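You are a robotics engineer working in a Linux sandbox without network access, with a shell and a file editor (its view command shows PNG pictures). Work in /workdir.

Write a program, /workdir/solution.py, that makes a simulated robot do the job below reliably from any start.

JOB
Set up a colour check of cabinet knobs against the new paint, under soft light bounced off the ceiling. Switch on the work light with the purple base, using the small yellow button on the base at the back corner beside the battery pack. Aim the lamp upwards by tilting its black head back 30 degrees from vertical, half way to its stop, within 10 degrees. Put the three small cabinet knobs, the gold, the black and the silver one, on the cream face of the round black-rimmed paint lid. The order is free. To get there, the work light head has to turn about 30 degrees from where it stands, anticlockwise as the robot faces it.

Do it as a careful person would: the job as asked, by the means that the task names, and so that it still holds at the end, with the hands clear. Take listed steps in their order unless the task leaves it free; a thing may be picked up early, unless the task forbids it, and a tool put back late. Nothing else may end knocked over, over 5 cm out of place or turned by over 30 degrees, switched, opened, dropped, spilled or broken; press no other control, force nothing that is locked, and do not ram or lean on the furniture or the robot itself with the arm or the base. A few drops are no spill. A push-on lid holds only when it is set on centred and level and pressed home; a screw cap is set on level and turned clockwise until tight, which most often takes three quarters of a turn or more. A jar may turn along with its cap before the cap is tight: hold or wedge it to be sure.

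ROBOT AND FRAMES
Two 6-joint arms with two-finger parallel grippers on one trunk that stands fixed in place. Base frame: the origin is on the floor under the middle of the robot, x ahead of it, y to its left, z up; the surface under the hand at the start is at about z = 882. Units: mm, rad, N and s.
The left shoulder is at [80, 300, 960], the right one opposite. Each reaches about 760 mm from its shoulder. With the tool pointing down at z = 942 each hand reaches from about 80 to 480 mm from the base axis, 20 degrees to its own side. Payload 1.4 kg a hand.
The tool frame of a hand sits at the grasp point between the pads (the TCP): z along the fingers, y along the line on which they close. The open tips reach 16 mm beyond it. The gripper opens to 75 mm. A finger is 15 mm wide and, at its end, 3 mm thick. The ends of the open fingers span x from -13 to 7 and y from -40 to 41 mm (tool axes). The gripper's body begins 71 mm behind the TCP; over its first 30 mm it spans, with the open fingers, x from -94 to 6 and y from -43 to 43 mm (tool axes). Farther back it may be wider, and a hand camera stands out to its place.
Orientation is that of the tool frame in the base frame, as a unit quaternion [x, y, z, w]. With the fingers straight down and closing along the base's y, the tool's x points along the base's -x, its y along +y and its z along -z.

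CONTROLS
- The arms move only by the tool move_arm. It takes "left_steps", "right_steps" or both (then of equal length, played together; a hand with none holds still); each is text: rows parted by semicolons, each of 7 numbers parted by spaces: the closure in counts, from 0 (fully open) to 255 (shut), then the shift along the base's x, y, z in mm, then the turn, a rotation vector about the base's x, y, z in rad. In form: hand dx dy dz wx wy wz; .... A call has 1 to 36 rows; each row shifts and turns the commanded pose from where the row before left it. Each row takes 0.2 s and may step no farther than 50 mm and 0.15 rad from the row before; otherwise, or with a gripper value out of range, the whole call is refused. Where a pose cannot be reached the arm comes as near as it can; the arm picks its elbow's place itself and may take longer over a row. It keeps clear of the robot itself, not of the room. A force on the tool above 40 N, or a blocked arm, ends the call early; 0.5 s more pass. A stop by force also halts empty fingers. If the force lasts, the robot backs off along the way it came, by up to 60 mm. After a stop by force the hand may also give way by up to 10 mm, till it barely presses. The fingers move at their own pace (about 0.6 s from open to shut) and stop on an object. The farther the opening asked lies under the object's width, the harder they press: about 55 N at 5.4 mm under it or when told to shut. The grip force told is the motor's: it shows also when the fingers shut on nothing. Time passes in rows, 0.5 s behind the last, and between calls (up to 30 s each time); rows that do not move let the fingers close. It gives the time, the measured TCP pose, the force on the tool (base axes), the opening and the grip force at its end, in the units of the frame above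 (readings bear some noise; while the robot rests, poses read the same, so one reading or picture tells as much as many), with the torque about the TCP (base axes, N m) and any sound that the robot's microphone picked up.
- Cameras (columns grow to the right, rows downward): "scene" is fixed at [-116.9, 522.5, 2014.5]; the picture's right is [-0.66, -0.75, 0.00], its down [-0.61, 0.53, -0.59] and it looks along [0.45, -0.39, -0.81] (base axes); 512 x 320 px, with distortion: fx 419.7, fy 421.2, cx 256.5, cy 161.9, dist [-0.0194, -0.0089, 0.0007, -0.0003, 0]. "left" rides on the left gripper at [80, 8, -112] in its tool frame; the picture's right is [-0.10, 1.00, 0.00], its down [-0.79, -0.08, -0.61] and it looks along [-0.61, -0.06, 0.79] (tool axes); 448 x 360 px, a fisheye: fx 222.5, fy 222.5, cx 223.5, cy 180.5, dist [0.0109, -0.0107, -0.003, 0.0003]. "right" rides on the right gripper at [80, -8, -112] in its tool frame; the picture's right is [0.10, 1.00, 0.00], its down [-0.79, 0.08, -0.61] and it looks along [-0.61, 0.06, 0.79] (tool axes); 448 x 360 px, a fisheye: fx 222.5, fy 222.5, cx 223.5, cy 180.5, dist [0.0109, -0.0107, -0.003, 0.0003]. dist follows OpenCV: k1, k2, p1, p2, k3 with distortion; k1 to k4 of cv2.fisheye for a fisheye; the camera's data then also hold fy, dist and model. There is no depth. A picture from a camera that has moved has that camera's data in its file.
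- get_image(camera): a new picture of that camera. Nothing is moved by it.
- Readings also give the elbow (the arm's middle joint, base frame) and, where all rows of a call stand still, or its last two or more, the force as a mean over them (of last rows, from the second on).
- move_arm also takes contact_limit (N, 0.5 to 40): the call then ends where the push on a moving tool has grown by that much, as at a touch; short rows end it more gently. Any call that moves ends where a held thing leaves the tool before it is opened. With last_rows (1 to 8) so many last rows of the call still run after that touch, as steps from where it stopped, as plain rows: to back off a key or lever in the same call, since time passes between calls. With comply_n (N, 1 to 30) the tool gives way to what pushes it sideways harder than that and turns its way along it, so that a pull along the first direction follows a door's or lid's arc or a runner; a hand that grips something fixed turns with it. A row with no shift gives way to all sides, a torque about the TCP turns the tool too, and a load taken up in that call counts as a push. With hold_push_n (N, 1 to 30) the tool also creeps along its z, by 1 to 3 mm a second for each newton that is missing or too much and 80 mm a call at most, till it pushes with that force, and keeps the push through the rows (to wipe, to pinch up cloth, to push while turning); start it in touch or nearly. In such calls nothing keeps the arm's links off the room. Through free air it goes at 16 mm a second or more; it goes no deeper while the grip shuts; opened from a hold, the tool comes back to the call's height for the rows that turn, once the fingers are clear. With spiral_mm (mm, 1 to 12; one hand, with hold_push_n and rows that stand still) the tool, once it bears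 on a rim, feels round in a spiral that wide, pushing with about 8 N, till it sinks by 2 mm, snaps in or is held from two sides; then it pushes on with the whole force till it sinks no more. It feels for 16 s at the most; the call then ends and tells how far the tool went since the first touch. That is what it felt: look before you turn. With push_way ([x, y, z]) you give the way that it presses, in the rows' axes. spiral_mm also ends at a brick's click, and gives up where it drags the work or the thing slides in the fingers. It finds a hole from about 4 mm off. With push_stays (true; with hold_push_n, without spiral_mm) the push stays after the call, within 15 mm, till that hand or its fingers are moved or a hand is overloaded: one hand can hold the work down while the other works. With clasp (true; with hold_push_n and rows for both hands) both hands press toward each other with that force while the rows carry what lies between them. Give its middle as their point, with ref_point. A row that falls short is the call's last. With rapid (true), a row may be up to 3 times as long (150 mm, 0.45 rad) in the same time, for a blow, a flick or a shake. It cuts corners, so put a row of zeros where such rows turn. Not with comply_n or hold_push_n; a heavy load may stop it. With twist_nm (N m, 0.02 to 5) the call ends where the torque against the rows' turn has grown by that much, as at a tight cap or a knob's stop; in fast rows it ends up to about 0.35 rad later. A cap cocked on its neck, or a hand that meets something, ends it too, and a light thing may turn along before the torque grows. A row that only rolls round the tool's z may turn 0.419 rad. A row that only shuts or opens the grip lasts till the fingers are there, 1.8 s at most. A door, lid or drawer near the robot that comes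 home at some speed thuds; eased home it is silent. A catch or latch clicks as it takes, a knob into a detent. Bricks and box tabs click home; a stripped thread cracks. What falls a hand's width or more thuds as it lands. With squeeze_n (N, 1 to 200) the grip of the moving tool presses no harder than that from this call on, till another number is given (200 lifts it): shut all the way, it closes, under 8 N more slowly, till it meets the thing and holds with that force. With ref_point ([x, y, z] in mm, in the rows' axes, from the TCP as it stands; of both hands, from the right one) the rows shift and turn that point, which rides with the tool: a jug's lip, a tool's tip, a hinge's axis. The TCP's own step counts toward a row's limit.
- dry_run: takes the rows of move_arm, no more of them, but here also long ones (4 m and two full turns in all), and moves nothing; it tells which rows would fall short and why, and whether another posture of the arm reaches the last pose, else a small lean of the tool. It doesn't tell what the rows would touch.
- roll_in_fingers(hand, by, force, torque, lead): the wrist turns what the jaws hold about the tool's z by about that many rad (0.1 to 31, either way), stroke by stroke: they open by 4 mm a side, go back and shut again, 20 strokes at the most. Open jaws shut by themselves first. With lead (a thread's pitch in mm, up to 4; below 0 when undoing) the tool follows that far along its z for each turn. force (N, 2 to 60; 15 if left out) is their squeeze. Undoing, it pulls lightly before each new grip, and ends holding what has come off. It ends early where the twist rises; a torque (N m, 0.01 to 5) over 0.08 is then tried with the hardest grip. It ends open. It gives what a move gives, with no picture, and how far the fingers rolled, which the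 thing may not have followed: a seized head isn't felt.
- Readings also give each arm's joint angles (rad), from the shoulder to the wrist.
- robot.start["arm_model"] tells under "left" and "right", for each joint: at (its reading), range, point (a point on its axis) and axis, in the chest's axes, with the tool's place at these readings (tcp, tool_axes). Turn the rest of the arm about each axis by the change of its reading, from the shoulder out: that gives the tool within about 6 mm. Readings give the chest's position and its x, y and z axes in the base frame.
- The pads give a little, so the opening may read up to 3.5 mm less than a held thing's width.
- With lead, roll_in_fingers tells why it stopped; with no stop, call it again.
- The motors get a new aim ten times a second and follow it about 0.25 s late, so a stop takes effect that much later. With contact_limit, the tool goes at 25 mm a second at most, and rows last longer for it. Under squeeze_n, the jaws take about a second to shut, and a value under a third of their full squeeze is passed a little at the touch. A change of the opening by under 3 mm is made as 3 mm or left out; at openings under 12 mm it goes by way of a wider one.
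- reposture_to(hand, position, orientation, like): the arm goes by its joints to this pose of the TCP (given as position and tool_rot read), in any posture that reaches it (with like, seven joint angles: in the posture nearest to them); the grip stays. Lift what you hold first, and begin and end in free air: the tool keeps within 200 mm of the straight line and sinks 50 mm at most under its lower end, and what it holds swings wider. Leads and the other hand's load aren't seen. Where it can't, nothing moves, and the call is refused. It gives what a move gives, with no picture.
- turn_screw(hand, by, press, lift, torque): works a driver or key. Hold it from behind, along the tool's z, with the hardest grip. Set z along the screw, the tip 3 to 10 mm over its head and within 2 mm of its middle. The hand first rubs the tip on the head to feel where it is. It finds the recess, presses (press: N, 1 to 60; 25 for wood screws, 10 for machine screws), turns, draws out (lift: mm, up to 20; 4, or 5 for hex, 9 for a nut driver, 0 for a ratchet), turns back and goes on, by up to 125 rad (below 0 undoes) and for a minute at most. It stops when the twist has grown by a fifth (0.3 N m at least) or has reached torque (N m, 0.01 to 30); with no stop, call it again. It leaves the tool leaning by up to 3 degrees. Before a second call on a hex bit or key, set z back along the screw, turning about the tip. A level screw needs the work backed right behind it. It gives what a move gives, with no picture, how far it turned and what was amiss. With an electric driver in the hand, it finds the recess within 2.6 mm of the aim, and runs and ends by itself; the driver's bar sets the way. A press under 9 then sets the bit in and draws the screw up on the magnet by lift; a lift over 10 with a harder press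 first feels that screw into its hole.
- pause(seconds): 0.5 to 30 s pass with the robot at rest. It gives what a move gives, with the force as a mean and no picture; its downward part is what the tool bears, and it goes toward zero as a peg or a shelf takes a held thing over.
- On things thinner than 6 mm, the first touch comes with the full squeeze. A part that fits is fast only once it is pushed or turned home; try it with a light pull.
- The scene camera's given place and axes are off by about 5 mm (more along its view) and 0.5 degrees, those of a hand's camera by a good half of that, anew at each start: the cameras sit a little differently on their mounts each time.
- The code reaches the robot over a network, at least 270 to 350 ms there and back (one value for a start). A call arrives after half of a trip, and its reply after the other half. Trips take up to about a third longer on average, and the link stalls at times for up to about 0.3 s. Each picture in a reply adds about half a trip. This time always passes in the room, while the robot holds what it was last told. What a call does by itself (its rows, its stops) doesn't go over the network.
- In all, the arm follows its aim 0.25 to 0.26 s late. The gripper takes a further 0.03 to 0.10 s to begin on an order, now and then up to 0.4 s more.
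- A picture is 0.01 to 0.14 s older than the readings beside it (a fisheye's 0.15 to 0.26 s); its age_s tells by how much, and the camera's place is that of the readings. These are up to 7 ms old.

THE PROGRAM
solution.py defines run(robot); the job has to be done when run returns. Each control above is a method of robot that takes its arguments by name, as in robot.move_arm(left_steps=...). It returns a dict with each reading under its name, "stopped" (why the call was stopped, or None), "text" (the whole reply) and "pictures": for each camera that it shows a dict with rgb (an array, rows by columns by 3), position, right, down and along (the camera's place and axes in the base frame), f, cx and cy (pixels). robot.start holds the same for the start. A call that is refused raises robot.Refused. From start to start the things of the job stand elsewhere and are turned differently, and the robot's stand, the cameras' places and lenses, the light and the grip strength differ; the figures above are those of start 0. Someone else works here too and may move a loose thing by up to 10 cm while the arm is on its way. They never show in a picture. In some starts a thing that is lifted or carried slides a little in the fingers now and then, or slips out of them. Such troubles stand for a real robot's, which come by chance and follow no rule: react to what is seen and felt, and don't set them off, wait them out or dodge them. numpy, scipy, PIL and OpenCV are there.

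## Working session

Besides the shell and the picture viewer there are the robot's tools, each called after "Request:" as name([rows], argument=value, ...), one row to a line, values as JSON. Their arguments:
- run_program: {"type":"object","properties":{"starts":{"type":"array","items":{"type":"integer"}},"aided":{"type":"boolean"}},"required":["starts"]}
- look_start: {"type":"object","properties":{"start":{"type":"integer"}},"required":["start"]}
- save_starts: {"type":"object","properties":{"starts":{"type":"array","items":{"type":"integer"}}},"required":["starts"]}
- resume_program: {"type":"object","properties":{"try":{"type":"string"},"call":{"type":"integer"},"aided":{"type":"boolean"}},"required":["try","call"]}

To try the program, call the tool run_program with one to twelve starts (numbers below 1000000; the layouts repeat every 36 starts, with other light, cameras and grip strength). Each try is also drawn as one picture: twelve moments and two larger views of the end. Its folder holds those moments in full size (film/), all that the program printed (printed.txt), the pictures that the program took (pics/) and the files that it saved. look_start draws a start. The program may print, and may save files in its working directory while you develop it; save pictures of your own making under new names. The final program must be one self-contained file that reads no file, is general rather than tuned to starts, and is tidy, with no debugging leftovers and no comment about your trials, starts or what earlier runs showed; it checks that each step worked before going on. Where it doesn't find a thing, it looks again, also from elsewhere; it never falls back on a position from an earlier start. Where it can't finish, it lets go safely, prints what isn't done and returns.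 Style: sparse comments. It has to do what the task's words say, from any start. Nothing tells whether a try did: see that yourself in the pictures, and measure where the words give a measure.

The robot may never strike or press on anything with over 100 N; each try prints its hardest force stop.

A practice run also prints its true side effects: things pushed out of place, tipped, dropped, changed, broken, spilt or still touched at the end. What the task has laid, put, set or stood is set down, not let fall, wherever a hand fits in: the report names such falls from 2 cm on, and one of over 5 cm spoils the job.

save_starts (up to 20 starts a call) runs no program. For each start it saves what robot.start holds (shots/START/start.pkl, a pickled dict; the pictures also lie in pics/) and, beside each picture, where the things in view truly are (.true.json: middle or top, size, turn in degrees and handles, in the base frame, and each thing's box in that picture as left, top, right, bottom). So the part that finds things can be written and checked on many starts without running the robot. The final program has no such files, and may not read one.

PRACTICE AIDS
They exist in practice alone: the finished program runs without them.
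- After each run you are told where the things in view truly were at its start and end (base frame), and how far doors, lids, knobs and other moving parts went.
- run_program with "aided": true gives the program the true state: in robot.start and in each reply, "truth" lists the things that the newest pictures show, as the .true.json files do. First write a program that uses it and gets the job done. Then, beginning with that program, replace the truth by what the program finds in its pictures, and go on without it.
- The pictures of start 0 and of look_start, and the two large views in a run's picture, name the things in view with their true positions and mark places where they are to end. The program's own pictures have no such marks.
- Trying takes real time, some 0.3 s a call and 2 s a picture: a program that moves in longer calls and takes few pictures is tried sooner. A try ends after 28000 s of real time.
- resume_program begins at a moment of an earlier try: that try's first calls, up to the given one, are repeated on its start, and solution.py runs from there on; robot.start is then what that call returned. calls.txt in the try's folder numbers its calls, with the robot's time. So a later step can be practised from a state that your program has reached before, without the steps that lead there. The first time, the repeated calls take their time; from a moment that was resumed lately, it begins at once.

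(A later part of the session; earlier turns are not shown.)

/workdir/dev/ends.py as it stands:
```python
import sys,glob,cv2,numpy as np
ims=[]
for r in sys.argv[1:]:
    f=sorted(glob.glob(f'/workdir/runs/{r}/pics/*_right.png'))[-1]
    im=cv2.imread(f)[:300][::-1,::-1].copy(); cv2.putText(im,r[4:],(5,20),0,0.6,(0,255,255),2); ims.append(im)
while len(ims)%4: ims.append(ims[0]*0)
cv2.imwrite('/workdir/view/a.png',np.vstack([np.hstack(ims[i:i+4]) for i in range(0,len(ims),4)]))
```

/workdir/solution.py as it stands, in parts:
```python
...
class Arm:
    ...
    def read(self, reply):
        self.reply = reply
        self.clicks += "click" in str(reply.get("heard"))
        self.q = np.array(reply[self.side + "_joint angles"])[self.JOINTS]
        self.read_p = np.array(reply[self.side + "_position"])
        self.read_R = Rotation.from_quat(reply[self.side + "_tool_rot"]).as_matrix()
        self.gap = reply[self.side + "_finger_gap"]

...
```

View /workdir/view/a.png

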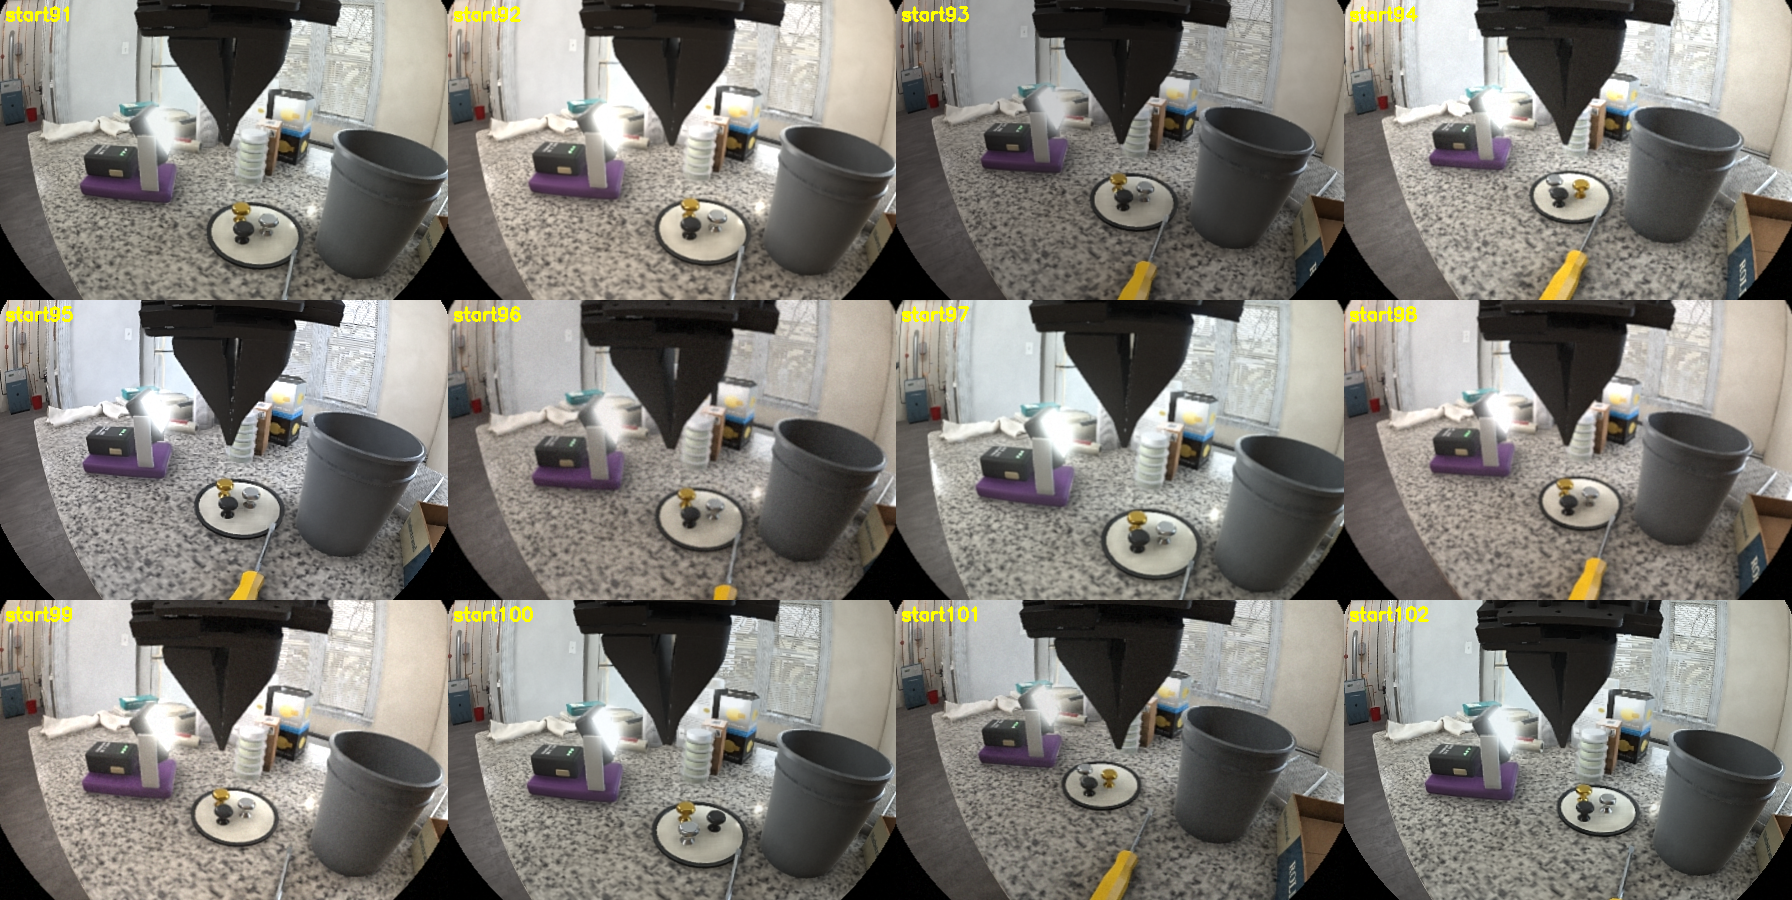

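```bash
cd /workdir; ls runs | grep "^008"; cat runs/008_start0/printed.txt | head -5; grep "stock\|head\|glow\|TROUBLE" runs/008_start0/notes.txt | cut -c1-140 | tail -8; python3 dev/ends.py 008_start0; python3 -c "
import cv2; im=cv2.imread('/workdir/view/a.png')[:,:448]; f=cv2.imread('/workdir/runs/008_start0/film.png')[600:1000,:640]; f=cv2.resize(f,(480,300)); import numpy as np; cv2.imwrite('/workdir/view/a.png',np.hstack([im,f]))"
```

```text
008_start0
```

View /workdir/view/a.png

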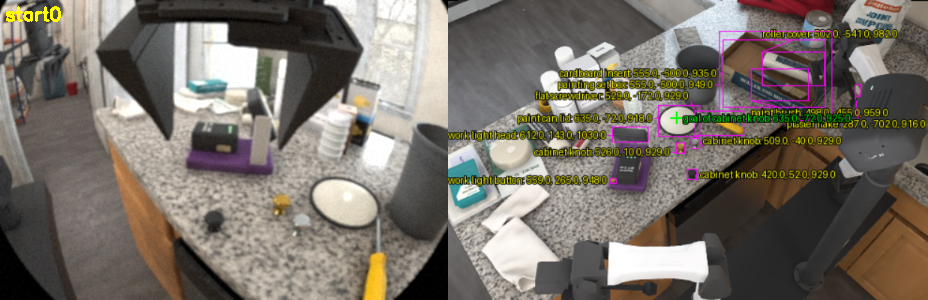

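```bash
cd /workdir && md5sum solution.py dev/final_v1.py && python3 -c "import ast;ast.parse(open('solution.py').read());print('parses')" && wc -l solution.py && grep -nE "open\(|pickle|truth|imwrite|imread|np\.load|np\.save" solution.py | head
```

```text
24552b7fae56f448dc2aae0a11e602bf  solution.py
24552b7fae56f448dc2aae0a11e602bf  dev/final_v1.py
parses
1121 solution.py
```

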